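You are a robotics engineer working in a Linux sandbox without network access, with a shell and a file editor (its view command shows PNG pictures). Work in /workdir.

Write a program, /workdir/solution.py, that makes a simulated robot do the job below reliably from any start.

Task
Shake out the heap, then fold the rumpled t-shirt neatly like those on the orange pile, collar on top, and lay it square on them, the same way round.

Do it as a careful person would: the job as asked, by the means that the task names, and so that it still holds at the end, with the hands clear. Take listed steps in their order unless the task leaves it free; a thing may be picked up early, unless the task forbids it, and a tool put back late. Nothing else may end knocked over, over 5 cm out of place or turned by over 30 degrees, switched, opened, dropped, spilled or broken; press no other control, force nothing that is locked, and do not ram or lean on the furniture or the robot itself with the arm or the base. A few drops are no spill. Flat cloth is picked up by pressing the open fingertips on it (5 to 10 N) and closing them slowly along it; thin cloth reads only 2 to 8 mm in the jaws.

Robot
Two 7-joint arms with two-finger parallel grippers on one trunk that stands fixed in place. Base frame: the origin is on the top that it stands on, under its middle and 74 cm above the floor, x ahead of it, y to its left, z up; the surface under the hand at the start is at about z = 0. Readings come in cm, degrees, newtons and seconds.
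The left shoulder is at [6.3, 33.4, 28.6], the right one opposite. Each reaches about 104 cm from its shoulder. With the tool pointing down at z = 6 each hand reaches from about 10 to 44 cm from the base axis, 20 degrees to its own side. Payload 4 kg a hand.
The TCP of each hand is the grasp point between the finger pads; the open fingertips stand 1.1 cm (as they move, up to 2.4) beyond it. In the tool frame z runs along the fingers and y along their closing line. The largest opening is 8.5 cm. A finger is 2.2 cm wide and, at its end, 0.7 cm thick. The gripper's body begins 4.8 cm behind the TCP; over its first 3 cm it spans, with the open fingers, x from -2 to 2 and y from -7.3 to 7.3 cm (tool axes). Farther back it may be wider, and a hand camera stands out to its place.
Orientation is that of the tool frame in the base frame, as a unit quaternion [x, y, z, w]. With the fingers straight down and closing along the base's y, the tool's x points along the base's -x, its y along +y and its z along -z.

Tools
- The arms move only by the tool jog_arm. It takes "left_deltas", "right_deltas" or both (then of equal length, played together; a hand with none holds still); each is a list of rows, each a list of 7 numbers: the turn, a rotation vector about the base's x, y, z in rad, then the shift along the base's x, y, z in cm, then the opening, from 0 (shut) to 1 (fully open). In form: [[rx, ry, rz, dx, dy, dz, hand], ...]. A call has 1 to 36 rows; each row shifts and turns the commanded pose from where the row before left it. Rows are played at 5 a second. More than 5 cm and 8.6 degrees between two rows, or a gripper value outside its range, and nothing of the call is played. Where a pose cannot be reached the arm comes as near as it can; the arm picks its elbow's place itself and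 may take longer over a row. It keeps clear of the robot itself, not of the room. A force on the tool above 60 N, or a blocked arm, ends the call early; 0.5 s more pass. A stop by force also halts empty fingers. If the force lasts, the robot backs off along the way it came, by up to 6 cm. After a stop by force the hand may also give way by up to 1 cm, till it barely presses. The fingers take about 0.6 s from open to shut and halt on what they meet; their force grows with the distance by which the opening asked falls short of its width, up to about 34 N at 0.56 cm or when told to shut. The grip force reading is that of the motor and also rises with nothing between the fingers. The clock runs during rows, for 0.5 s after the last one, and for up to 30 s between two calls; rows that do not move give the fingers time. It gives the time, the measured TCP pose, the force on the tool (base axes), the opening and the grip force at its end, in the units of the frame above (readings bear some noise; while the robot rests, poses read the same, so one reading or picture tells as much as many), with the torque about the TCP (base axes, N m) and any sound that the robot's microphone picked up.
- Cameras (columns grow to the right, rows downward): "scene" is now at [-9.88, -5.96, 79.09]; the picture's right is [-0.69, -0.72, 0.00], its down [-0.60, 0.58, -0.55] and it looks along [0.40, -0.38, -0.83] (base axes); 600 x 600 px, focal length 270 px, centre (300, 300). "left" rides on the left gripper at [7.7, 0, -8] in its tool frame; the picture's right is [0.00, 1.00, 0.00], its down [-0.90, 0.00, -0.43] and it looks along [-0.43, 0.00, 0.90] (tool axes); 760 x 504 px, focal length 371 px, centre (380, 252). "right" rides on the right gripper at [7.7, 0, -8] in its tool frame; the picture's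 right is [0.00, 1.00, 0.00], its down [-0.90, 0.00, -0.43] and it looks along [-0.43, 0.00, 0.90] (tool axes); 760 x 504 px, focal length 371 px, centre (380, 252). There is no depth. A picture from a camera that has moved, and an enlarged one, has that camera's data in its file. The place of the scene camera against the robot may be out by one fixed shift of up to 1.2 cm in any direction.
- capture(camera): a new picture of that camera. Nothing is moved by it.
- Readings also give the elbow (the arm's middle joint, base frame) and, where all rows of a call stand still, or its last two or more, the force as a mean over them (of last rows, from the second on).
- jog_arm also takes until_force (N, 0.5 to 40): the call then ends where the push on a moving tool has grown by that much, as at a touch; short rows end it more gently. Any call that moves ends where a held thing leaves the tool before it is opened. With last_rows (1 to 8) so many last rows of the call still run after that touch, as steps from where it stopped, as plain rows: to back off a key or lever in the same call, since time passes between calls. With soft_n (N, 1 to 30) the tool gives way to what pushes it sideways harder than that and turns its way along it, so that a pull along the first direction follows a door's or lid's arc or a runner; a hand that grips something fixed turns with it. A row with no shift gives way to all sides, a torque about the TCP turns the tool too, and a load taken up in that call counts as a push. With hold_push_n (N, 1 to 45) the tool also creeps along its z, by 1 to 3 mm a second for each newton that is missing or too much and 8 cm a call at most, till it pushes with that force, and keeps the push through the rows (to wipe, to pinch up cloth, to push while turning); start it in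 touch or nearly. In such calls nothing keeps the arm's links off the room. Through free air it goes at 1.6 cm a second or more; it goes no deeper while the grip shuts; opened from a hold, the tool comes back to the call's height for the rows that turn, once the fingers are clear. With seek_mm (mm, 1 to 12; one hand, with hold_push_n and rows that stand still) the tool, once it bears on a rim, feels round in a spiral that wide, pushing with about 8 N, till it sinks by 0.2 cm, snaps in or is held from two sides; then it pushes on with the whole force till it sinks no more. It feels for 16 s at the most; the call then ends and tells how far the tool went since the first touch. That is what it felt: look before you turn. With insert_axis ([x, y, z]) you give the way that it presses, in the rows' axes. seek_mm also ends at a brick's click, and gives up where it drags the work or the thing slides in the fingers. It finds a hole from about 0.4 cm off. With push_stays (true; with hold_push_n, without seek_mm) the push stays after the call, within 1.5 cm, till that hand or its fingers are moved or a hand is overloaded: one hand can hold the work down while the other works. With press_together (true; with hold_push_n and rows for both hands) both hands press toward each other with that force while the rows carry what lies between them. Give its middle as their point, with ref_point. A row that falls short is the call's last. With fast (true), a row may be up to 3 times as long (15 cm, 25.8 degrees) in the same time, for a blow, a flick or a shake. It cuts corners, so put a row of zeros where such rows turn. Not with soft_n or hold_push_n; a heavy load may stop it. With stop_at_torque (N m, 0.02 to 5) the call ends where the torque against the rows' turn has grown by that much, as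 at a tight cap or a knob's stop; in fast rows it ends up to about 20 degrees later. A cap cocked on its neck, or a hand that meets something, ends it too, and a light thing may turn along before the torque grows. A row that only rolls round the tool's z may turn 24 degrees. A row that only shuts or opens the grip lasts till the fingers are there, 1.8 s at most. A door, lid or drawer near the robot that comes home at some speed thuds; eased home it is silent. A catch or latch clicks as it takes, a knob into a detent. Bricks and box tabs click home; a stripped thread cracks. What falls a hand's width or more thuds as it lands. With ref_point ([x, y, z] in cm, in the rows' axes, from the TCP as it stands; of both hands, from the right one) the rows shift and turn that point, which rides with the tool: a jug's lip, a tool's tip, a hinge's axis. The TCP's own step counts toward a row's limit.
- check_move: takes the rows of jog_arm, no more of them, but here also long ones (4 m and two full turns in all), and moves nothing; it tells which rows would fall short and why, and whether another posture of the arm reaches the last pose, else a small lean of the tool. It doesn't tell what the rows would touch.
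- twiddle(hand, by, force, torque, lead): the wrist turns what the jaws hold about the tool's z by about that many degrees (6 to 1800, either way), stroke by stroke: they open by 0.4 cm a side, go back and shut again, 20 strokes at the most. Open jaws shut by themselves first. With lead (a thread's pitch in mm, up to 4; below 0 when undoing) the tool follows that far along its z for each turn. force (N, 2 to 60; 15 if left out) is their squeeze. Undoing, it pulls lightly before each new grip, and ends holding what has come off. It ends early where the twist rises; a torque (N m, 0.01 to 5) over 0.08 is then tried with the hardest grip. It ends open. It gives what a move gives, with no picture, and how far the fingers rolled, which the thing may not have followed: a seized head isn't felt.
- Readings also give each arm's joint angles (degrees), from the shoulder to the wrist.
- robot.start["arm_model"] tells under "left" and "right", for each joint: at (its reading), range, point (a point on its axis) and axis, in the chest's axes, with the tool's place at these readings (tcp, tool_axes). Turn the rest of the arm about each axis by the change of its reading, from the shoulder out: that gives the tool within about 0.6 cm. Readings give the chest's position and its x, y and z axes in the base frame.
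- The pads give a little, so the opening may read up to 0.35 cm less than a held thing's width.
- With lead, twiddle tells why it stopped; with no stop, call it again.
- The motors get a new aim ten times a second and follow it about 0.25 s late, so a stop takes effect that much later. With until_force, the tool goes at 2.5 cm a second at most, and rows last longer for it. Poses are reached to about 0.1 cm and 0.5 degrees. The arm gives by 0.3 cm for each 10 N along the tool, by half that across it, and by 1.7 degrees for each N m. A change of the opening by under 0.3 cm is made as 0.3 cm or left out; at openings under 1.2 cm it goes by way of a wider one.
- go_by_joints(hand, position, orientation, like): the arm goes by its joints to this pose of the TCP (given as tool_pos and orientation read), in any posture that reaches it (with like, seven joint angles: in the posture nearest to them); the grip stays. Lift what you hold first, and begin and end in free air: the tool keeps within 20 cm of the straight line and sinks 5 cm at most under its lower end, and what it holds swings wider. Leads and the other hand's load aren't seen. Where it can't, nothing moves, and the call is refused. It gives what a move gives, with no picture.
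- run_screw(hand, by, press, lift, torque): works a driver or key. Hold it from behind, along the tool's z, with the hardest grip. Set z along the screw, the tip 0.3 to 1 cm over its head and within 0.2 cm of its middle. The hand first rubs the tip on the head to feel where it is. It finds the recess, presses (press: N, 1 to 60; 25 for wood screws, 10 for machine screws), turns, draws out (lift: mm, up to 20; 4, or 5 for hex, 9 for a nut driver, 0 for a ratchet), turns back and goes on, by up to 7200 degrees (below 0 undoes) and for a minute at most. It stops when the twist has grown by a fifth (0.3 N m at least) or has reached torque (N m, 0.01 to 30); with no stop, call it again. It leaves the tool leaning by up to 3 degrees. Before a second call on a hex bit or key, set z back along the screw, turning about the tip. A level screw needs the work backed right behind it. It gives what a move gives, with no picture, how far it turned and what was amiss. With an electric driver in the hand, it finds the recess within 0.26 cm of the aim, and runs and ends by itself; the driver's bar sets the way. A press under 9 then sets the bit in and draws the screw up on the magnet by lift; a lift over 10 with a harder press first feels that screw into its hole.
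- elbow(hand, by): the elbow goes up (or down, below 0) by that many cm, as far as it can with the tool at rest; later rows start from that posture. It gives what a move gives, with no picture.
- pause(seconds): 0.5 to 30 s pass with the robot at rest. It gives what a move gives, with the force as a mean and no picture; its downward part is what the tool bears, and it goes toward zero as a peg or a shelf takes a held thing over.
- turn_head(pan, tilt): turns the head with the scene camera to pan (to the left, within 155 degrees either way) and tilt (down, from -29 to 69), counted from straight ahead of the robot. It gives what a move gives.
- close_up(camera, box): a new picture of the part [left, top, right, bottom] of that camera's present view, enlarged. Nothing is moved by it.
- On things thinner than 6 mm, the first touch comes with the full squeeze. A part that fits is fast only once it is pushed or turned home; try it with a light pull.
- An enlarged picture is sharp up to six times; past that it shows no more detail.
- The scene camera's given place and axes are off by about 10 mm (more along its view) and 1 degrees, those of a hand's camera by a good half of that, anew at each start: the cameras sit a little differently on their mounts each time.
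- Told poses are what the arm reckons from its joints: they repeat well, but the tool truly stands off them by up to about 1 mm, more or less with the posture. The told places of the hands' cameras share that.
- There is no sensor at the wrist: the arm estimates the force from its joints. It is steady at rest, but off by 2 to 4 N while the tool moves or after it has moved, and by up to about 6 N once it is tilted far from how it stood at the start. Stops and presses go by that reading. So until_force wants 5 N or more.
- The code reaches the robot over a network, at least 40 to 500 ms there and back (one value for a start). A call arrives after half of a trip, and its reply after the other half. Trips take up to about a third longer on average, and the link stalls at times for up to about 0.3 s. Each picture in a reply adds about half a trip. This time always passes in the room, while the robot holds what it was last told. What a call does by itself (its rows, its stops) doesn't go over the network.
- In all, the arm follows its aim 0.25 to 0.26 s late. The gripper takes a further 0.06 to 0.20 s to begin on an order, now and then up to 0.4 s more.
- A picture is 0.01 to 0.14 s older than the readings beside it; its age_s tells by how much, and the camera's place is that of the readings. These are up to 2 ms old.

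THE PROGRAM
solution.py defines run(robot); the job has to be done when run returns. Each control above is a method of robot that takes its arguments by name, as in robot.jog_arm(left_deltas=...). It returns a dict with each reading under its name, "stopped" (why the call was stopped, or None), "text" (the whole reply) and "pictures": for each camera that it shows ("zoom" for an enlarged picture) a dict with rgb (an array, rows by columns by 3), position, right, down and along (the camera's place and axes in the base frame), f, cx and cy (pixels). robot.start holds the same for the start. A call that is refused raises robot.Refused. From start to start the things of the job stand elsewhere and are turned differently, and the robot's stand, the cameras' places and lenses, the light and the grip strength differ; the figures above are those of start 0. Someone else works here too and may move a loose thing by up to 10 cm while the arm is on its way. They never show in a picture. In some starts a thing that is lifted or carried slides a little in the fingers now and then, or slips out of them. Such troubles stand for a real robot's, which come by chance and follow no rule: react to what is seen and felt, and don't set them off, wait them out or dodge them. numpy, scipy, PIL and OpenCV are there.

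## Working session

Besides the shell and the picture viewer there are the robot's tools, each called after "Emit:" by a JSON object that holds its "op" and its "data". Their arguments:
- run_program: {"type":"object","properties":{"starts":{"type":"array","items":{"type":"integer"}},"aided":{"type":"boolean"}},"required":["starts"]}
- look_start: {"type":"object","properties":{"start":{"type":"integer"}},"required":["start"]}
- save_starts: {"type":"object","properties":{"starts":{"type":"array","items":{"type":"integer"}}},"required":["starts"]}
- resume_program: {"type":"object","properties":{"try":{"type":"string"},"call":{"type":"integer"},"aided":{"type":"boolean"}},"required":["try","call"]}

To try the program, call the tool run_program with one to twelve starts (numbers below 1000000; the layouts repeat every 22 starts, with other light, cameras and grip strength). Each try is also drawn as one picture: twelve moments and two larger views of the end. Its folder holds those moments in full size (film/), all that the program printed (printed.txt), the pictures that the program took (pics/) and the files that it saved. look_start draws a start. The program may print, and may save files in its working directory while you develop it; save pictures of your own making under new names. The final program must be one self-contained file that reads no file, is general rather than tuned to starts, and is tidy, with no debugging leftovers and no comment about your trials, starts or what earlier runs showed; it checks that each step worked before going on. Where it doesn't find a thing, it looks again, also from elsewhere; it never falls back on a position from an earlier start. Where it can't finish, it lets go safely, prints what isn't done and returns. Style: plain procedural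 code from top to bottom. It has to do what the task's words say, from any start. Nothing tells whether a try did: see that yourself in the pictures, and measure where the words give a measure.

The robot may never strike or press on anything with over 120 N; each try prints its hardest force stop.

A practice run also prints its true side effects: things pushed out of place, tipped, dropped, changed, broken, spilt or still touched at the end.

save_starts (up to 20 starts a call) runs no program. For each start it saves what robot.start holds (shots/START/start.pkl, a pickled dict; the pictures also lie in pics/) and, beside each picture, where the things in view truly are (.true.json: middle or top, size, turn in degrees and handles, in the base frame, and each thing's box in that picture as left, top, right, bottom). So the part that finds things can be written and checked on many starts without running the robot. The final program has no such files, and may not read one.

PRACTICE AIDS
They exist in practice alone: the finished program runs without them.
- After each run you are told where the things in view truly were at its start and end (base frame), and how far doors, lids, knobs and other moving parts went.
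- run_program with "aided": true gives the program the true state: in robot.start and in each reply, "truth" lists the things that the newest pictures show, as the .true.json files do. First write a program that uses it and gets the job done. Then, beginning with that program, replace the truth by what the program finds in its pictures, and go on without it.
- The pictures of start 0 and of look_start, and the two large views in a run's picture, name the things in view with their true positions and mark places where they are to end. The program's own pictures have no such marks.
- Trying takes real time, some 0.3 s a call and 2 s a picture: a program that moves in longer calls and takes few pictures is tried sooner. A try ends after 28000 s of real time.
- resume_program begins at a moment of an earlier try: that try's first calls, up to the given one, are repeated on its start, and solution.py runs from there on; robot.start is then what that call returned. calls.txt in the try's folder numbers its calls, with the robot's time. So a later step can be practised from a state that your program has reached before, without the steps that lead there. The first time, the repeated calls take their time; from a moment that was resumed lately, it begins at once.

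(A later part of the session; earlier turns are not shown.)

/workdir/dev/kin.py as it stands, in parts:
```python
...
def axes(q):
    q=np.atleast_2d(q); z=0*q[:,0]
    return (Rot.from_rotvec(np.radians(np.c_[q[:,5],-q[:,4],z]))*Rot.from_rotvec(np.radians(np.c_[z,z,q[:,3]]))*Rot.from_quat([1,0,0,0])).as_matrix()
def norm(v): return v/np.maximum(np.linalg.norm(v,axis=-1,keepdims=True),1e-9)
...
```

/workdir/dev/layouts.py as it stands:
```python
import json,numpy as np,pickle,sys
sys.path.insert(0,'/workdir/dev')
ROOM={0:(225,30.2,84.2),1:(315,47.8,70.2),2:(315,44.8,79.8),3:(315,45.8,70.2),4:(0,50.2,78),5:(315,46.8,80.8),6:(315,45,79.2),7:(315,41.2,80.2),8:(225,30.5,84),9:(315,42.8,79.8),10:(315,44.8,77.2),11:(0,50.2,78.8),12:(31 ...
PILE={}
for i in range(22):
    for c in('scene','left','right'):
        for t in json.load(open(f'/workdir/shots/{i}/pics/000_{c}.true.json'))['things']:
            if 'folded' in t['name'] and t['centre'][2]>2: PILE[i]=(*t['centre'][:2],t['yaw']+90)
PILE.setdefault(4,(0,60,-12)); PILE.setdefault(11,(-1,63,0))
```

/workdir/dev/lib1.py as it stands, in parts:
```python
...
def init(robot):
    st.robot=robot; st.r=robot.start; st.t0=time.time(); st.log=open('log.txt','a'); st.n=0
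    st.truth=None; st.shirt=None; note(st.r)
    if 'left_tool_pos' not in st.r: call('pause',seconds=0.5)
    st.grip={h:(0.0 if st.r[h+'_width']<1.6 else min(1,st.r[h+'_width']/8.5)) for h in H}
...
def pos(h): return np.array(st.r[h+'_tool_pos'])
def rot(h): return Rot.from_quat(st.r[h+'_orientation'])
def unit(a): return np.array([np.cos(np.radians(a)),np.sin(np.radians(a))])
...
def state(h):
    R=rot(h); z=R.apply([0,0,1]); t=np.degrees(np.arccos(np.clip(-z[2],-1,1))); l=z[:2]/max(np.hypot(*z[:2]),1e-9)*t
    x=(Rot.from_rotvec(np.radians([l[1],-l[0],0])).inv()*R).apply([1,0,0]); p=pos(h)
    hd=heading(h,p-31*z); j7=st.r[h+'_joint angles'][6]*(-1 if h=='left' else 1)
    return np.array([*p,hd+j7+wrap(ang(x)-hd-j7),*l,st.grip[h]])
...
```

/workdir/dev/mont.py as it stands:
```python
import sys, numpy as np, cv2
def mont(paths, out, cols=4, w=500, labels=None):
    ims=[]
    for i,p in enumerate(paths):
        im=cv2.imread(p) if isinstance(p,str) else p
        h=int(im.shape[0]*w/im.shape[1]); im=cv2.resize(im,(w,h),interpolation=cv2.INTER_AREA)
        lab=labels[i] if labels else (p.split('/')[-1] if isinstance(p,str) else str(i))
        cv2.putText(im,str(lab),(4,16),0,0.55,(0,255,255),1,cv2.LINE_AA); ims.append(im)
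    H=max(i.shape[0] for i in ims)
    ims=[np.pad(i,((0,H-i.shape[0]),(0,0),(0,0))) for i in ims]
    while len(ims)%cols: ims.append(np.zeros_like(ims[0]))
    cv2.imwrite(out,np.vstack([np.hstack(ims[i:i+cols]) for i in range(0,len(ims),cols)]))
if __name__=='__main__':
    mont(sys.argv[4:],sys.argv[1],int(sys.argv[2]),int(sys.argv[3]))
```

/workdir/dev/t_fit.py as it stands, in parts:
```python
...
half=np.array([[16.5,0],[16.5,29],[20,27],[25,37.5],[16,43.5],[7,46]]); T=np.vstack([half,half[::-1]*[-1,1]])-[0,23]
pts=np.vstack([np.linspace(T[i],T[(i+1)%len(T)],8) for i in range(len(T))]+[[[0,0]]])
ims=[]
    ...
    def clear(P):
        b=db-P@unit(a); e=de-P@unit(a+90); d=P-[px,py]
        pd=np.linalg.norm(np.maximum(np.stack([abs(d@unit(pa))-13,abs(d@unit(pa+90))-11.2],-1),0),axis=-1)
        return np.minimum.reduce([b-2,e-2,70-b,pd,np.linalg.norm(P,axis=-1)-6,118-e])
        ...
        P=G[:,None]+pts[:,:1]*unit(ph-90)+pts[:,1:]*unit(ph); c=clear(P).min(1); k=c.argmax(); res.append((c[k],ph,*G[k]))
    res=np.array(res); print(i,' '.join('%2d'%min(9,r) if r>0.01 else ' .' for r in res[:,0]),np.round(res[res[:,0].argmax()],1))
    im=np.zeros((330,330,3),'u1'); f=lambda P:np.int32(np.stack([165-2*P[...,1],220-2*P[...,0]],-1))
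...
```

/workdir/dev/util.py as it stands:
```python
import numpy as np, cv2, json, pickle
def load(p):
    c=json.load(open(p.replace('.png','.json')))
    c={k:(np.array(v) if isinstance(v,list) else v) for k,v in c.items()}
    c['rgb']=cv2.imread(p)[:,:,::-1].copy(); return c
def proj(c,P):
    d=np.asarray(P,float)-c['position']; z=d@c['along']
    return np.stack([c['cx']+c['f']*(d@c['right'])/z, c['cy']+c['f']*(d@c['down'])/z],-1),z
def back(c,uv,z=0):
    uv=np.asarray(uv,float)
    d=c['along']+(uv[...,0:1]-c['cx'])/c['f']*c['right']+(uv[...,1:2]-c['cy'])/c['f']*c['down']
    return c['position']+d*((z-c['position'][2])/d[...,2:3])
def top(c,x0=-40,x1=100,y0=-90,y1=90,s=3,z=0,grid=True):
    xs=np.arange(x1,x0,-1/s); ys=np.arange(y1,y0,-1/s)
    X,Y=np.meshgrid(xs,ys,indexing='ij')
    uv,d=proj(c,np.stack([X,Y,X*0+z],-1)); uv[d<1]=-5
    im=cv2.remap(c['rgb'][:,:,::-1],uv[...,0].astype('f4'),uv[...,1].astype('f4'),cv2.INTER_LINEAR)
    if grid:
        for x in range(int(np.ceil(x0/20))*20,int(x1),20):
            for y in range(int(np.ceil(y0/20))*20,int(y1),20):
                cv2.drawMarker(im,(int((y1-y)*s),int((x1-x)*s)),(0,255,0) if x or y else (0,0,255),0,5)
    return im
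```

View /workdir/view/a.png

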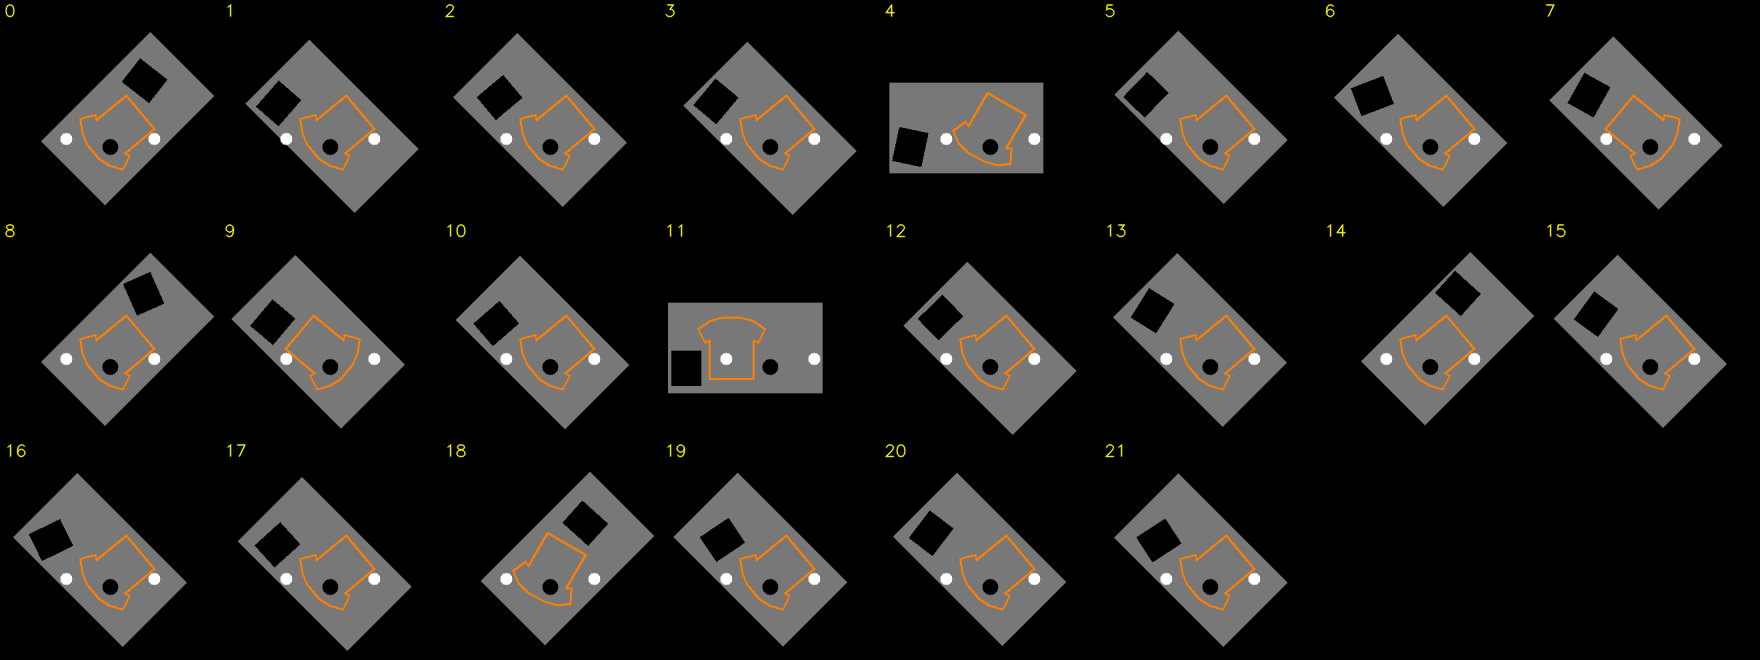

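```bash
cd /workdir; sed -i 's/+\[\[\[0,0\]\]\])/+[[[x,y] for x in (-11,-5.5,0,5.5,11) for y in (-17,-11,-5,1,7,13,18)]])/; s/if r>0.01 else/if r>-0.5 else/; s/pd=np.linalg.norm(np.maximum(np.stack(\[abs(d@unit(pa))-13,abs(d@unit(pa+90))-11.2\],-1),0),axis=-1)/w=np.stack([abs(d@unit(pa))-13,abs(d@unit(pa+90))-11.2],-1); pd=np.linalg.norm(np.maximum(w,0),axis=-1)+np.minimum(w.max(-1),0)/' dev/t_fit.py; python3 dev/t_fit.py
```

```text
0  .  .  .  .  .  .  0  0  0  0  .  .  .  .  .  .  .  .  .  .  .  .  0  2  2  0  .  .  .  .  0  .  .  .  .  . [  2.2 230.   16.  -19. ]
1  0  .  .  .  0  0  2  1  1  0  .  0  0  .  .  0  0  0  0  1  2  2  0  0  0  .  .  0  0  0  0  0  0  1  2  1 [  2.7 210.    1.  -29. ]
2  .  .  .  .  0  0  1  0  0  .  .  .  0  0  0  0  .  .  .  0  0  0  0  0  0  0  .  .  .  0  0  1  0  .  .  . [  1.4 310.   26.    6. ]
3  .  .  .  .  0  0  1  1  0  0  .  .  0  0  0  0  0  0  0  0  1  1  0  0  0  0  .  .  0  0  0  1  1  0  0  0 [  1.8 210.    0.  -28. ]
4  3  2  2  2  1  0  .  0  .  0  3  3  3  2  1  0  0  0  0  0  1  2  1  2  2  2  2  0  0  0  0  0  2  2  3  4 [  4.3 350.   17.   24. ]
5  0  0  0  0  0  0  3  3  3  3  2  1  0  0  0  0  2  3  2  3  2  2  0  0  0  0  0  0  2  3  4  5  5  4  2  1 [  5.6 320.   28.   13. ]
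6  0  .  .  .  0  0  1  1  1  0  0  .  0  0  0  0  0  0  0  1  1  1  0  0  0  0  .  0  1  0  1  2  1  1  0  0 [  2. 310.  21.  13.]
7  .  .  .  .  0  .  0  1  1  1  1  0  .  0  0  0  0  0  0  0  0  0  .  .  .  0  0  0  0  1  2  3  3  2  0  . [  3.7 320.   26.   13. ]
8  .  .  .  .  .  1  2  1  0  0  0  1  1  .  .  .  .  .  .  0  .  0  0  2  2  2  1  .  .  .  0  .  .  .  .  . [ 2.5 60.  25.  -7. ]
9  .  .  .  .  .  .  0  0  0  0  0  .  .  0  0  0  0  0  0  0  0  0  .  .  0  0  .  .  0  0  0  1  2  1  0  0 [  2.2 320.   23.   13. ]
10  .  .  .  .  0  0  1  0  0  0  .  .  0  .  .  0  0  0  0  0  0  0  0  0  0  0  .  .  0  .  0  0  0  0  0  0 [ 1.1 60.  26.  -2. ]
11  6  4  3  2  1  0  1  1  1  1  3  4  4  3  3  2  0  0  1  1  2  3  2  2  2  2  2  1  1  0  0  1  2  4  5  5 [ 6.3  0.  14.  29. ]
12  .  .  .  .  0  0  1  0  0  .  .  .  0  0  0  0  0  .  .  0  1  1  0  0  0  .  .  .  0  0  0  1  0  0  0  0 [  1.8 210.    0.  -28. ]
13  .  .  .  0  0  0  2  2  1  2  1  0  0  0  0  0  0  1  0  0  0  0  0  0  0  0  0  0  1  2  3  3  3  1  0  0 [  4. 320.  30.  10.]
14  .  .  .  .  .  .  0  1  0  0  0  0  1  0  .  .  .  .  .  .  .  0  0  2  2  2  1  0  .  .  0  .  .  .  .  . [  2.8 240.   20.  -16. ]
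15  .  .  .  .  0  0  1  1  1  0  0  .  .  0  0  0  0  0  .  .  .  0  0  0  0  0  .  .  0  1  2  2  2  1  .  . [  2.8 320.   30.    8. ]
16  0  .  .  .  0  0  1  1  1  0  0  .  0  0  0  0  0  0  1  1  1  2  0  0  0  0  0  0  1  0  0  1  1  1  0  0 [  2.1 210.   32.    6. ]
17  .  .  .  .  0  0  1  0  0  0  .  .  0  .  .  0  0  .  0  0  0  1  0  0  0  .  .  .  0  .  .  0  0  0  0  0 [  1.1 210.    2.  -26. ]
18  .  .  .  .  .  .  0  0  0  .  .  .  .  .  .  .  .  .  .  .  .  .  0  1  1  0  .  .  .  .  0  .  .  .  .  . [  1.4 230.   16.  -18. ]
19  .  .  .  .  0  0  0  0  0  .  .  .  .  .  .  0  .  .  .  .  0  0  0  0  .  .  .  .  .  .  .  .  .  .  .  . [ 0.8 60.  24.  -5. ]
20  .  .  .  0  0  0  2  2  2  1  1  0  0  0  0  0  0  1  0  0  0  0  0  0  0  0  0  0  1  2  3  4  4  2  0  0 [  4.6 320.   30.   10. ]
21  .  .  .  .  0  0  1  0  0  .  .  .  0  .  0  0  .  .  0  0  0  0  0  0  0  .  .  .  .  .  0  0  0  .  .  0 [ 1.1 60.  26.  -2. ]
    0  1  2  3  4  5  6  7  8  9 10 11 12 13 14 15 16 17 18 19 20 21 22 23 24 25 26 27 28 29 30 31 32 33 34 35
```

View /workdir/view/a.png

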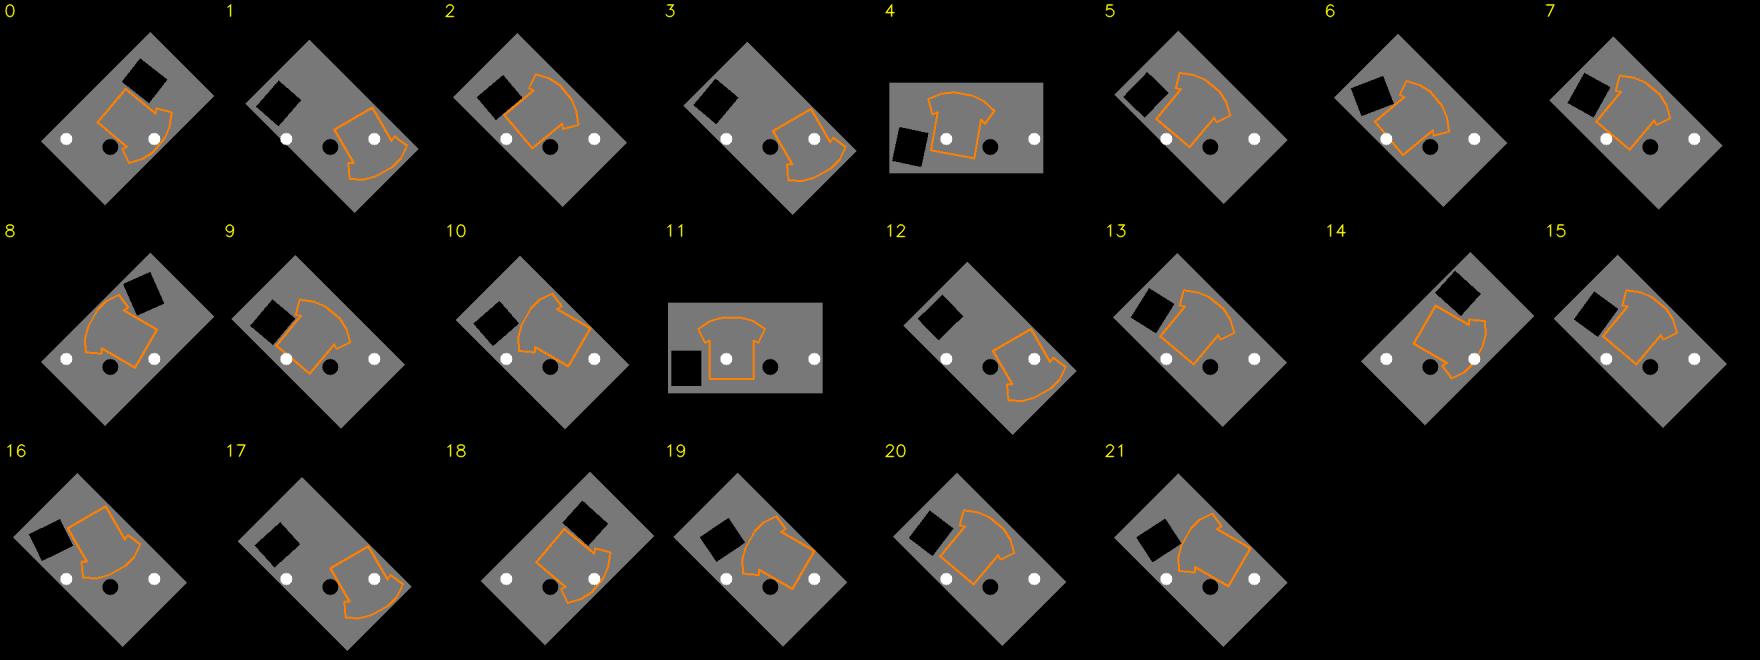

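```bash
cd /workdir; mkdir -p src; cat > src/10_basics.py <<'E'
import cv2
import numpy as np
from scipy.optimize import least_squares
from scipy.spatial.transform import Rotation
from types import SimpleNamespace

HANDS = ("left", "right")
OTHER = {"left": "right", "right": "left"}
UP = np.array([0.0, 0.0, 1.0])

# What the program knows so far: the robot, its last reading, the room, the pile and the cameras' mounts.
known = SimpleNamespace()


class Failed(Exception):
    """A step did not work."""


def unit(degrees):
    a = np.radians(degrees)
    return np.stack([np.cos(a), np.sin(a)], -1)


def angle(v):
    v = np.asarray(v)
    return np.degrees(np.arctan2(v[..., 1], v[..., 0]))


def wrap(degrees):
    return (degrees + 180) % 360 - 180


def length(v):
    return np.linalg.norm(v, axis=-1)


def normed(v):
    return v / np.maximum(length(v), 1e-9)[..., None]


def at(xy, z):
    """Points of the table's plan, raised to the height z."""
    xy = np.asarray(xy, float)[..., :2]
    return np.concatenate([xy, np.broadcast_to(z, xy.shape[:-1])[..., None]], -1)


E
cat > src/20_camera.py <<'E'
# ---------------------------------------------------------------- cameras and the room

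def corrected(pic, mount):
    """The picture with its camera shifted (cm) and turned (degrees) along the camera's own axes."""
    told = np.array([pic["right"], pic["down"], pic["along"]], float)
    right, down, along = Rotation.from_rotvec(np.radians(mount[3:])).as_matrix() @ told
    return dict(pic, position=pic["position"] + mount[:3] @ told, right=right, down=down, along=along)


def project(pic, points):
    d = np.asarray(points, float) - pic["position"]
    depth = np.maximum(d @ pic["along"], 1e-3)
    return np.stack([pic["cx"] - 0.5 + pic["f"] * (d @ pic["right"]) / depth,
                     pic["cy"] - 0.5 + pic["f"] * (d @ pic["down"]) / depth], -1)


def ray(pic, pixels):
    pixels = np.asarray(pixels, float) + 0.5
    return (pic["along"] + (pixels[..., :1] - pic["cx"]) / pic["f"] * pic["right"]
            + (pixels[..., 1:] - pic["cy"]) / pic["f"] * pic["down"])


def sample(image, pixels, outside=0):
    pixels = np.clip(pixels, -1e4, 1e4).astype(np.float32)
    return cv2.remap(image, pixels[..., 0], pixels[..., 1], cv2.INTER_LINEAR, borderValue=outside)


def redness(rgb):
    """About 0 on grey things and 0.4 or more on orange cloth, whatever the light."""
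    rgb = cv2.GaussianBlur(rgb.astype(np.float32), (0, 0), 0.8)
    return (rgb[..., 0] - rgb[..., 2]) / (rgb[..., 0] + rgb[..., 2] + 12)


def grey_brightness(pic):
    """Log brightness of the picture; NaN on and near cloth and black gripper parts."""
    light = cv2.GaussianBlur(pic["rgb"].astype(np.float32).mean(2), (0, 0), 0.8)
    hidden = (redness(pic["rgb"]) > 0.25) | (light < 0.3 * np.median(light))
    hidden = cv2.dilate(hidden.astype(np.uint8), np.ones((7, 7))) > 0
    return np.where(hidden, np.nan, np.log(light + 5)).astype(np.float32)


def find_corner(pics):
    """The heading of the back wall and the distances of the back and end walls, roughly."""
    grid = np.stack(np.meshgrid(*[np.arange(-110, 110, 0.5)] * 2), -1)
    votes = []
    for pic in pics:
        plan = sample(grey_brightness(pic), project(pic, at(grid, 0)), np.nan)
        dy, dx = np.gradient(cv2.GaussianBlur(plan, (0, 0), 1.0), 0.5)
        edge = np.hypot(dx, dy) > 0.03
        votes.append(np.c_[grid[edge], angle(np.c_[dx[edge], dy[edge]]), np.minimum(np.hypot(dx, dy)[edge], 0.15)])
    votes = np.vstack(votes)
    distances = np.arange(15, 110, 0.5)
    lines = []
    for heading in range(360):
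        v = votes[abs(wrap(votes[:, 2] - heading)) < 6]
        weight = np.histogram(v[:, :2] @ unit(heading), distances, weights=v[:, 3])[0]
        weight = np.convolve(weight, [1, 2, 3, 3, 3, 2, 1], "same")
        lines.append((weight.max(), distances[weight.argmax()]))
    lines = np.array(lines)
    heading = int(np.argmax(lines[:, 0] * np.roll(lines[:, 0], -90)))
    return np.array([heading, lines[heading, 1], lines[(heading + 90) % 360, 1]])


def wall_foot(room, wall, along, beyond=0.0):
    """Points where the table meets the back (0) or end (1) wall, so far from their corner."""
    normal, side = unit(room[0] + 90 * wall), unit(room[0] + 90 - 90 * wall)
    xy = (room[1 + wall] + np.asarray(beyond))[..., None] * normal + (room[2 - wall] - along)[..., None] * side
    return at(xy, 0)


def edge_pixels(pic, light, room, wall, reach):
    """Pixels within reach (cm) of a wall's foot at which the dark table gives way to the light wall."""
    along = np.arange(2.0, (130, 62)[wall], 1.0)
    beyond = np.arange(-reach - 1, reach + 1, 0.05)
    pixels = project(pic, wall_foot(room, wall, along[:, None], beyond[None]))
    rise = np.gradient(cv2.GaussianBlur(sample(light, pixels, np.nan), (0, 0), 2.5, sigmaY=0.01), 0.05, axis=1)
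    rise = np.nan_to_num(rise, nan=-1)[:, 16:-16]
    best = rise.argmax(1)
    rows = np.flatnonzero((rise.max(1) > 0.2) & (best > 0) & (best < rise.shape[1] - 1))
    return pixels[rows, best[rows] + 16]


def calibrate(shots, room):
    """Fit the walls and the three cameras' mounts so that all pictures agree on the walls' feet."""
    cameras = ("scene",) + HANDS
    spread = np.array([[0.9] * 3 + [0.7] * 3, [0.4] * 3 + [0.4] * 3, [0.4] * 3 + [0.4] * 3])
    lights = [grey_brightness(pic) for _, pic in shots]
    x = np.r_[room, np.zeros(18)]

    def views(x):
        return [corrected(pic, x[3:].reshape(3, 6)[cameras.index(name)]) for name, pic in shots]

    def misfit(x, edges):
        pics, out = views(x), [x[3:] / spread.ravel()]
        for shot, wall, pixels in edges:
            ends = wall_foot(x, wall, np.array([0.0, 50.0])) - pics[shot]["position"]
            off = normed(ray(pics[shot], pixels)) @ normed(np.cross(*ends)) / 0.004
            out.append(off / np.sqrt(1 + (off / 2) ** 2))
        return np.concatenate(out)

    for reach in (5, 2.5, 1.2):
        edges = [(i, wall, edge_pixels(pic, lights[i], x, wall, reach))
                 for i, pic in enumerate(views(x)) for wall in (0, 1)]
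        x = least_squares(misfit, x, args=([e for e in edges if len(e[2]) > 6],), max_nfev=25).x
    return x[:3], dict(zip(cameras, x[3:].reshape(3, 6)))


E
cat > dev/t_cal.py <<'E'
import sys,glob,time; sys.path.insert(0,'dev')
from util import load
exec(open('src/10_basics.py').read()+open('src/20_camera.py').read())
np.set_printoptions(precision=2,suppress=True,linewidth=200)
ps=sorted(glob.glob(sys.argv[1]+'/pics/*.png'))[:int(sys.argv[2])]
shots=[(p.split('_')[-1][:-4].replace('zoom','scene'),load(p)) for p in ps]
t=time.time(); room=find_corner([p for n,p in shots[:3]]); print(room,time.time()-t)
room,m=calibrate(shots,room); print(room,m,time.time()-t)
for n,p in shots:
    c=corrected(p,m[n]); L=grey_brightness(p); o=[]
    for w in(0,1):
        px=edge_pixels(c,L,room,w,1.2)
        if len(px)<5: o.append('-'); continue
        r=ray(c,px); P=c['position']+r*(-c['position'][2]/r[:,2:]); e=P[:,:2]@unit(room[0]+90*w)-room[1+w]
        o.append(f'{len(e)} {np.median(e):.2f} {np.median(abs(e)):.2f}')
    print(n,o)
E
python3 dev/t_cal.py runs/007_start5 12
```

```text
[315.   46.5  80. ] 0.33281373977661133
[314.87  44.88  79.17] {'scene': array([-0.5 ,  0.68,  1.36,  0.24,  0.1 , -0.05]), 'left': array([ 0.28, -0.22, -0.8 , -0.8 ,  0.04, -0.12]), 'right': array([-0.36, -0.67, -0.22, -0.3 , -0.55, -0.05])} 1.707385540008545
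left ['19 -0.10 0.10', '60 0.00 0.05']
right ['89 -0.00 0.00', '31 -0.00 0.05']
scene ['98 0.05 0.05', '58 0.01 0.04']
left ['41 0.00 0.00', '50 0.00 0.05']
right ['80 -0.00 0.00', '14 -0.06 0.06']
scene ['84 0.00 0.05', '30 0.00 0.05']
left ['29 -0.00 0.00', '41 -0.00 0.00']
right ['83 0.00 0.00', '26 0.00 0.04']
left ['81 -0.00 0.00', '-']
right ['80 0.00 0.01', '-']
scene ['114 -0.00 0.02', '60 -0.00 0.05']
scene ['89 0.00 0.00', '52 0.00 0.05']
```

```bash
cd /workdir; cat > src/30_arms.py <<'E'
# ---------------------------------------------------------------- the arms' geometry
# A pose is [x, y, z, yaw, lean x, lean y, opening]: yaw is the heading of the hand's camera side, the lean is
# how far (degrees) and which way the fingers point off straight down, and the opening is in cm.

UPPER_ARM, FOREARM, HAND = 42.1, 31.4, 31.0
FULL_OPENING = 8.5
# Balls (x, y, z, radius) in the tool's frame that cover the hand; the first four open with the fingers.
HAND_BALLS = np.array([[0, 0.3, 1.0, 1.2], [0, -0.3, 1.0, 1.2], [0, 1.5, -2.5, 1.7], [0, -1.5, -2.5, 1.7],
                       [0, 5.2, -7, 2.0], [0, -5.2, -7, 2.0], [0, 0, -9, 4.0], [8.3, 0, -9.2, 3.0],
                       [5, 2.7, -15.5, 2.6], [5, -2.7, -15.5, 2.6], [0, 0, -15, 4.5], [0, 0, -23, 5.2],
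                       [0, 0, -HAND, 7.0]])
RADII = np.r_[HAND_BALLS[:, 3], 6.0, 6.0, 7.5, 6.5, 6.5, 6.5, 5.0]
LEANS = np.vstack([[0, 0]] + [tilt * unit(np.arange(0, 360, 360 / n)) for tilt, n in
                              ((10, 8), (20, 12), (30, 16), (42, 16), (55, 16), (70, 20), (85, 20))])


def tool_turn(poses):
    poses = np.atleast_2d(poses)
    zero = np.zeros(len(poses))
    return (Rotation.from_rotvec(np.radians(np.c_[poses[:, 5], -poses[:, 4], zero]))
            * Rotation.from_rotvec(np.radians(np.c_[zero, zero, poses[:, 3]])) * Rotation.from_quat([1, 0, 0, 0]))


def arm_shape(hand, poses):
    """The balls that cover the arm at each pose, elbow up, and the room (about cm) that its joints have left."""
    poses = np.atleast_2d(poses)
    axes, shoulder = tool_turn(poses).as_matrix(), known.shoulder[hand]
    local = np.tile(HAND_BALLS[:, :3], (len(poses), 1, 1))
    local[:, :4, 1] += np.sign(HAND_BALLS[:4, 1]) * poses[:, 6:] / 2
    balls = poses[:, None, :3] + local @ axes.transpose(0, 2, 1)
    wrist = balls[:, -1]
    span, out = length(wrist - shoulder), normed(wrist - shoulder)
    cos = np.clip((UPPER_ARM ** 2 + span ** 2 - FOREARM ** 2) / (2 * UPPER_ARM * span), -1, 1)[:, None]
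    elbow = shoulder + UPPER_ARM * (cos * out + np.sqrt(1 - cos ** 2) * normed(UP - out[:, 2:] * out))
    forearm = normed(wrist - elbow)
    bend = np.degrees(np.arccos(np.clip((forearm * axes[:, :, 2]).sum(1), -1, 1)))
    hinge = np.cross(forearm, axes[:, :, 2])
    heading = angle(out)
    roll = angle(np.c_[-(hinge * axes[:, :, 1]).sum(1), (hinge * axes[:, :, 0]).sum(1)])
    roll = poses[:, 3] - heading + wrap(roll - poses[:, 3] + heading)
    joints = np.minimum.reduce([72.5 - span, span - 25, (114 - bend) / 3, (bend - 12) / 3, (166 - abs(roll)) / 5,
                                length(wrist[:, :2] - shoulder[:2]) - 12, (135 - abs(heading)) / 5])
    links = [wrist + (elbow - wrist) * k for k in (1 / 3, 2 / 3, 1)]
    links += [elbow + (shoulder - elbow) * k for k in (1 / 3, 2 / 3, 1)] + [0 * elbow + shoulder - 9 * UP]
    return np.concatenate([balls, np.stack(links, 1)], 1), joints


def wall_distances(xy):
    """How far points are from the back wall and from the end wall."""
    xy = np.asarray(xy)[..., :2]
    return known.room[1] - xy @ unit(known.room[0]), known.room[2] - xy @ unit(known.room[0] + 90)


def gaps(balls, radii, others, other_radii):
    d = balls[..., :, None, :] - others[..., None, :, :]
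    return (np.sqrt(np.einsum("...i,...i", d, d)) - radii[:, None] - other_radii).min((-1, -2))


def clearance(hand, poses, other_balls=None):
    """The least room (about cm) that each pose leaves: to joint limits, walls, table, trunk and both arms."""
    balls, joints = arm_shape(hand, poses)
    moving, radii, n = balls[:, :-3], RADII[:-3], len(HAND_BALLS)
    walls = np.minimum(*wall_distances(moving)) - radii
    trunk = np.hypot(np.maximum(abs(moving[..., 0] + 2) - 4, 0), moving[..., 1]) - 5 - radii
    table = (moving[..., 2] - radii)[:, 4:] - 1
    if other_balls is None:
        other_balls = known.shoulder[OTHER[hand]] - [[0, 0, -12], [0, 0, 0], [0, 0, 9]]
    return np.minimum.reduce([joints, walls.min(1), trunk.min(1), table.min(1),
                              gaps(balls[:, :n], RADII[:n], balls[:, -3:], RADII[-3:]),
                              gaps(balls[:, 4:-3], RADII[4:-3], other_balls[..., -16:, :],
                                   RADII[-16:][-other_balls.shape[-2]:]) - 1])


def between(poses, count):
    """The path through the poses with so many steps to each leg."""
    poses = np.asarray(poses, float)
    part = np.arange(1, count + 1)[:, None] / count
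    steps = poses[..., :-1, None, :] + part * np.diff(poses, axis=-2)[..., None, :]
    return steps.reshape(*poses.shape[:-2], -1, poses.shape[-1])


def path_clearance(paths):
    """The least room along the hands' paths (of equal length); a hand without one stays where it is."""
    dense = {h: between(paths[h], 4) if h in paths else known.pose[h] for h in HANDS}
    return min(clearance(h, dense[h], arm_shape(OTHER[h], dense[OTHER[h]])[0]).min() for h in paths)


def strain(room):
    return np.maximum(3.5 - room, 0) ** 2 + 40 * np.maximum(1 - room, 0)


def best_leans(hand, points, yaws, opening, first_lean, other_path):
    """For the best of the yaws: (cost, poses) through the points, leaning only as far as it needs.

    first_lean is the lean that the path has to start with, or None for one that sets both fingertips level.
    With the hand leaning, the points are kept at the fingertips, which is where the cloth is held.
    """
    best = (np.inf, None)
    others = None if other_path is None else arm_shape(OTHER[hand], other_path)[0]
    for yaw, extra in yaws:
        first = np.arange(-40, 41, 10)[:, None] * unit(yaw) if first_lean is None else np.array([first_lean])
        leans = np.vstack([first, LEANS[length(LEANS) < 45 + 1.5 * max(points[:, 2].max() - 15, 0)]])
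        change = 0.12 * length(leans[:, None] - leans[None]) + 0.002 * length(leans[:, None] - leans[None]) ** 2
        total, came, stages = None, [], []
        for i, point in enumerate(points):
            poses = np.c_[np.tile([*point, yaw], (len(leans), 1)), leans, np.full(len(leans), opening)]
            poses[:, :3] = hand_point(poses)
            cost = strain(clearance(hand, poses, None if others is None else others[i])) + 0.02 * length(leans)
            if i == 0:
                total = np.where(np.arange(len(leans)) < len(first), cost + 0.06 * length(leans), np.inf)
            else:
                came.append((total + change).argmin(1))
                total = (total + change).min(1) + cost
            stages.append(poses)
        chain = [int(total.argmin())]
        for step in came[::-1]:
            chain.insert(0, step[chain[0]])
        if total.min() + extra < best[0]:
            best = total.min() + extra, np.array([stage[k] for stage, k in zip(stages, chain)])
    return best


def finger_length(opening):
    """How far the fingertips stand beyond the TCP."""
    return np.minimum(np.sqrt(5.71 ** 2 - (np.asarray(opening) / 2 - 0.49) ** 2) - 3.2, 2.45)


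def hand_point(tip_poses):
    """Where the TCP is when the fingertips are at the pose's point; leaning tips stand on their lower edge."""
    tip_poses = np.atleast_2d(tip_poses)
    axes = tool_turn(tip_poses).as_matrix()
    return (tip_poses[:, :3] - finger_length(tip_poses[:, 6:]) * axes[:, :, 2]
            + 0.9 * abs(axes[:, 2, :1]) * UP)


def yaw_choices(hand, point, closing, slack):
    """(yaw, cost) for each way to have the fingers close within slack degrees of a heading."""
    heading = angle(point[:2] - known.shoulder[hand][:2])
    yaws = []
    for off in np.arange(-slack, slack + 1, 15 if slack < 60 else 30):
        for side in (90, -90):
            yaw = heading + wrap(closing + off + side - heading)
            if abs(yaw - heading) < 165:
                yaws.append((yaw, 0.08 * abs(off) * (slack < 90) + 0.015 * abs(yaw - known.pose[hand][3])))
    return yaws


def plan_strokes(points, closing=None, opening=0.0, slack=15):
    """(cost, poses) for one or both hands' fingertips to run through their points together.

    With closing (a heading for each hand) the first point is a pinch; without, the hands go on from where they are.
    """
    paths, costs = {}, {}
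    for hand in (list(points) * 2)[:2 * len(points) - 1]:
        other, now = OTHER[hand], known.pose[hand]
        beside = paths.get(other) if other in points else np.tile(known.pose[other], (len(points[hand]), 1))
        if closing is None:
            yaws, first_lean = [(now[3], 0)], now[4:6]
        else:
            yaws, first_lean = yaw_choices(hand, points[hand][0], closing[hand], slack), None
        costs[hand], paths[hand] = best_leans(hand, np.asarray(points[hand], float), yaws, opening, first_lean, beside)
    return sum(costs.values()), paths


E
cat > src/40_moves.py <<'E'
# ---------------------------------------------------------------- moving

def measured_pose(hand, near_yaw):
    turn = Rotation.from_quat(known.reading[hand + "_orientation"])
    fingers = turn.apply(UP)
    lean = normed(fingers[:2]) * np.degrees(np.arccos(np.clip(-fingers[2], -1, 1)))
    yaw = angle((Rotation.from_rotvec(np.radians([-lean[1], lean[0], 0])) * turn).apply([1, 0, 0]))
    return np.array([*known.reading[hand + "_tool_pos"], near_yaw + wrap(yaw - near_yaw), *lean,
                     min(known.reading[hand + "_width"], FULL_OPENING)])


def fingertips(hand):
    pose = known.pose[hand]
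    return 2 * pose[:3] - hand_point(pose)[0]


def play(paths, step=4.8, **options):
    """Play the hands' lists of poses together, in rows of at most step cm. True if they were carried out."""
    turn = 24.0 if options.get("fast") else 8.0
    legs = {h: np.vstack([known.pose[h], path]) for h, path in paths.items()}
    counts = np.max([np.maximum(length(np.diff(leg[:, :3], axis=0)) / step, length(np.diff(leg[:, 3:6], axis=0)) / turn)
                     for leg in legs.values()], 0)
    counts = np.maximum(np.ceil(counts - 1e-6), 1).astype(int)
    dense = {h: np.vstack([leg[:1]] + [between(leg[i:i + 2], n) for i, n in enumerate(counts)])
             for h, leg in legs.items()}
    for first in range(0, counts.sum(), 36):
        rows = {}
        for hand in paths:
            poses = dense[hand][first:first + 37]
            turns = tool_turn(poses)
            rows[hand + "_deltas"] = np.c_[(turns[1:] * turns[:-1].inv()).as_rotvec(), np.diff(poses[:, :3], axis=0),
                                           np.clip(poses[1:, 6] / FULL_OPENING, 0, 1)].tolist()
            known.pose[hand] = poses[-1].copy()
        known.reading = known.robot.jog_arm(**rows, **options)
        if known.reading["stopped"] or "out of reach" in known.reading["text"]:
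            for hand in paths:
                known.pose[hand][:6] = measured_pose(hand, known.pose[hand][3])[:6]
            return False
    return True


def duration(paths):
    """About how many rows the paths (poses along the last axis but one) take."""
    legs = np.diff(paths, axis=-2)
    return np.maximum(length(legs[..., :3]) / 4.8, length(legs[..., 3:6]) / 8).sum(-1)


def detours(start, goal, count):
    """The straight way from pose to pose and random ways round, each through two poses in between."""
    rng = np.random.default_rng(count)
    ways = np.tile(start + np.array([[0], [1 / 3], [2 / 3], [1]]) * (goal - start), (count, 1, 1))
    size = np.linspace(0, 1, count)[:, None, None]
    part = np.sort(rng.random((count, 2, 1)), 1)
    ways[1:, 1:3, 3:6] = (start + part * (goal - start))[1:, :, 3:6]
    ways[:, 1:3, :3] += size * (rng.normal(0, 11, (count, 1, 3)) + rng.normal(0, 5, (count, 2, 3)))
    ways[:, 1:3, 4:6] += size * rng.normal(0, 10, (count, 1, 2))
    ways[:, 1:3, 2] = np.maximum(ways[:, 1:3, 2], min(start[2], goal[2]))
    return ways


def plan_travel(goals):
    """The quickest clear way for the hands to go to their goals together, or None."""
    for count in (1, 40, 250):
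        ways = {h: detours(known.pose[h], goals[h], count) for h in goals}
        dense = {h: between(ways[h], 7).reshape(-1, 7) if h in goals else known.pose[h] for h in HANDS}
        room = np.min([clearance(h, dense[h], arm_shape(OTHER[h], dense[OTHER[h]])[0]).reshape(count, -1)
                       for h in goals], 0)
        at_ends = min(path_clearance({h: [end[h]] * 2 for h in goals}) for end in (known.pose, goals))
        clear = room.min(1) > min(1.5, at_ends - 0.3)
        if clear.any():
            best = np.argmin(np.where(clear, np.max([duration(w) for w in ways.values()], 0), np.inf))
            return {h: ways[h][best, 1 if count > 1 else 3:] for h in goals}
    return None


def travel(goals):
    """Bring hands to their goal poses through free air: together if they can, else one after the other."""
    way = plan_travel(goals)
    if way is None and len(goals) == 2:
        first = next((h for h in HANDS if path_clearance({h: [goals[h]] * 2}) > 0 and plan_travel({h: goals[h]})), None)
        if first:
            travel({first: goals[first]})
            return travel({OTHER[first]: goals[OTHER[first]]})
    if way is None:
        raise Failed("no clear way for the hands")
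    if not play(way):
        raise Failed("a hand was held up on its way")


def changed(pose, shift=(0, 0, 0), opening=None):
    """The pose, shifted and with another opening."""
    pose = np.array(pose, float)
    pose[..., :3] += shift
    if opening is not None:
        pose[..., 6] = opening
    return pose


def take_picture(camera):
    return corrected(known.robot.capture(camera=camera)["pictures"][camera], known.mount[camera])


def begin(robot):
    """Note the robot's shoulders and where its hands are."""
    known.robot, known.reading = robot, robot.start
    chest, model = np.array(robot.start["chest position"]), robot.start["arm_model"]
    known.shoulder = {h: chest + [*model[h]["point"][0][:2], model[h]["point"][1][2]] for h in HANDS}
    known.pose = {}
    for hand in HANDS:
        heading = angle(robot.start[hand + "_tool_pos"] - known.shoulder[hand])
        roll = robot.start[hand + "_joint angles"][6] * model[hand]["axis"][6][2]
        known.pose[hand] = measured_pose(hand, heading + np.sign(roll) * min(abs(roll), 180))
    known.mount = {camera: np.zeros(6) for camera in ("scene",) + HANDS}


E
cat > dev/offline.py <<'E'
import sys,glob,time,pickle; sys.path.insert(0,'/workdir/dev')
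from layouts import ROOM,PILE
exec(''.join(open(f).read() for f in sorted(glob.glob('/workdir/src/*.py'))))
np.set_printoptions(precision=1,suppress=True,linewidth=200)
def fake(i):
    s=pickle.load(open(f'/workdir/shots/{i}/start.pkl','rb')); begin(SimpleNamespace(start=s)); known.room=np.array(ROOM[i%22],float); return s
E
python3 - <<'E'
exec(open('/workdir/dev/offline.py').read())
for i in range(24):
    s=fake(i)
    print(i,known.pose['left'],known.pose['right'],s['left_joint angles'][6],s['right_joint angles'][6],[clearance(h,known.pose[h]) for h in HANDS],find_corner(s['pictures'].values()))
fake(5); t=time.time()
print(plan_strokes({'left':np.array([[20,25,0],[25,20,12],[30,10,50]]),'right':np.array([[25,-25,0],[25,-20,10],[30,-20,50]])},{'left':45,'right':45},3.5),time.time()-t)
E
```

```text
0 [  45.4   -8.    36.8 -179.9    0.    -0.2    8.5] [  41.7  -55.9   30.9 -180.1    0.     0.     8.5] 127.3 -139.4 [array([3.5]), array([3.7])] [225.   30.5  83.5]
1 [ 48.4  39.9  29.7 179.9   0.1  -0.    8.5] [ 37.4  -4.1  28.3 180.    0.    0.    8.5] -162.9 135.4 [array([-0.9]), array([5.7])] [316.   47.   69.5]
2 [  47.6   36.4   27.2 -180.     0.1    0.     8.5] [ 37.2  -5.3  31.7 179.9   0.    0.    8.5] 155.9 136.0 [array([-3.7]), array([5.5])] [316.  45.  79.]
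3 [  39.1   24.2   35.1 -180.     0.     0.     8.5] [ 37.2  -5.8  31.9 179.9   0.1   0.1   8.5] 163.9 136.1 [array([0.2]), array([5.4])] [315.   45.5  70.5]
4 [ 39.1  58.8  30.9 180.1   0.    0.    8.5] [ 37.6   1.3  29.7 180.    0.    0.    8.5] -137.2 132.8 [array([4.1]), array([5.6])] [359.   50.5  77.5]
5 [ 44.4  40.2  31.6 180.    0.    0.    8.5] [ 37.6  -0.6  37.3 180.    0.    0.    8.5] -159.4 134.6 [array([-0.7]), array([6.3])] [315.   46.5  80. ]
6 [ 51.5  44.9  31.8 180.    0.    0.    8.5] [ 37.7   0.7  36.8 180.    0.    0.    8.5] -149.0 133.7 [array([0.1]), array([6.5])] [315.  46.  79.]
7 [  39.9   36.9   33.  -180.     0.     0.     8.5] [ 37.6   1.2  31.1 179.9   0.    0.    8.5] 149.9 133.1 [array([-4.1]), array([6.7])] [315.  41.  80.]
8 [  45.2   -8.6   30.6 -179.9   -0.     0.1    8.5] [  41.1  -47.3   34.1 -179.9    0.     0.     8.5] 125.1 -143.0 [array([6.5]), array([1.6])] [226.   31.   83.5]
9 [ 51.5  38.6  32.1 180.    0.1   0.    8.5] [ 37.3  -4.3  32.4 180.1   0.    0.    8.5] -158.8 135.4 [array([-1.4]), array([5.7])] [316.   46.5  79.5]
10 [ 44.5  44.1  37.  180.    0.    0.    8.5] [ 37.3  -3.8  29.3 180.   -0.1   0.    8.5] -159.2 135.4 [array([0.4]), array([5.8])] [315.  45.  80.]
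11 [ 42.7  45.9  32.2 180.    0.    0.    8.5] [ 37.    6.5  29.9 180.    0.    0.1   8.5] -152.7 130.1 [array([0.5]), array([6.2])] [ 0. 50. 44.]
12 [  45.    30.6   34.5 -180.     0.1    0.     8.5] [ 45.1  -9.   31.9 180.    0.    0.    8.5] 158.1 141.4 [array([-2.1]), array([0.5])] [315.  45.  70.]
13 [ 49.7  36.9  27.2 179.9   0.    0.    8.5] [ 45.6  -5.5  26.9 180.    0.    0.1   8.5] -157.4 137.1 [array([-1.8]), array([1.6])] [315.   44.5  39. ]
14 [  45.8   -2.9   37.6 -180.     0.     0.     8.5] [  38.4  -45.3   30.5 -180.1    0.     0.1    8.5] 137.1 -150.4 [array([5.3]), array([1.3])] [225.   30.   84.5]
15 [ 44.8  40.1  28.1 180.    0.1   0.1   8.5] [ 37.6  -0.7  33.4 180.    0.    0.    8.5] -151.4 135.1 [array([-0.7]), array([6.3])] [314.  44.  79.]
16 [ 47.4  41.   33.6 179.9   0.    0.1   8.5] [ 37.5  -2.3  30.6 180.    0.    0.    8.5] -147.2 134.8 [array([-0.6]), array([6.])] [315.   44.5  79.5]
17 [ 45.3  43.4  28.1 180.    0.    0.    8.5] [ 37.4  -3.9  34.8 180.    0.    0.    8.5] -156.2 137.3 [array([0.2]), array([5.8])] [315.  45.  75.]
18 [  54.    -5.9   28.6 -179.8    0.     0.     8.5] [  42.   -44.    30.4 -179.7   -0.1   -0.     8.5] 141.4 -135.8 [array([3.3]), array([0.7])] [224.   29.5  84. ]
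19 [ 46.5  45.9  29.2 180.    0.   -0.1   8.5] [ 37.6   0.   31.3 179.9   0.    0.1   8.5] -138.3 133.8 [array([0.7]), array([6.4])] [315.   45.   79.5]
20 [  41.3   35.3   31.4 -180.     0.1    0.     8.5] [ 37.2  -5.6  32.3 180.1  -0.    0.1   8.5] 152.2 136.2 [array([-3.6]), array([5.4])] [317.   47.5  80.5]
21 [  40.4   36.4   30.8 -180.     0.1    0.     8.5] [ 37.3  -4.3  34.1 180.    0.    0.    8.5] 134.6 135.3 [array([-3.9]), array([5.7])] [316.   45.5  79. ]
22 [  45.9   -3.9   37.4 -179.9    0.     0.     8.5] [  43.   -48.5   37.1 -179.9   -0.1   -0.     8.5] 138.5 -143.9 [array([5.1]), array([1.8])] [225.   30.5  85. ]
23 [  41.5   35.1   33.  -180.     0.     0.     8.5] [ 37.4  -2.9  31.3 180.1   0.    0.    8.5] 153.2 135.1 [array([-3.5]), array([5.9])] [316.   46.   69.5]
(np.float64(69.19488955660563), {'left': array([[ 20.6,  24.4,   2.5, -45. , -14.1,  14.1,   3.5],
       [ 25. ,  20. ,  14.4, -45. ,   0. ,  -0. ,   3.5],
       [ 29.7,  10.3,  52.5, -45. ,   7.1,  -7.1,   3.5]]), 'right': array([[ 24.2, -23.7,   2.4, 120. ,  20. , -34.6,   3.5],
       [ 24.4, -19. ,  12.5, 120. ,  15. , -26. ,   3.5],
       [ 28.9, -19.5,  52.4, 120. ,  27.7, -11.5,   3.5]])}) 0.1337275505065918
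```

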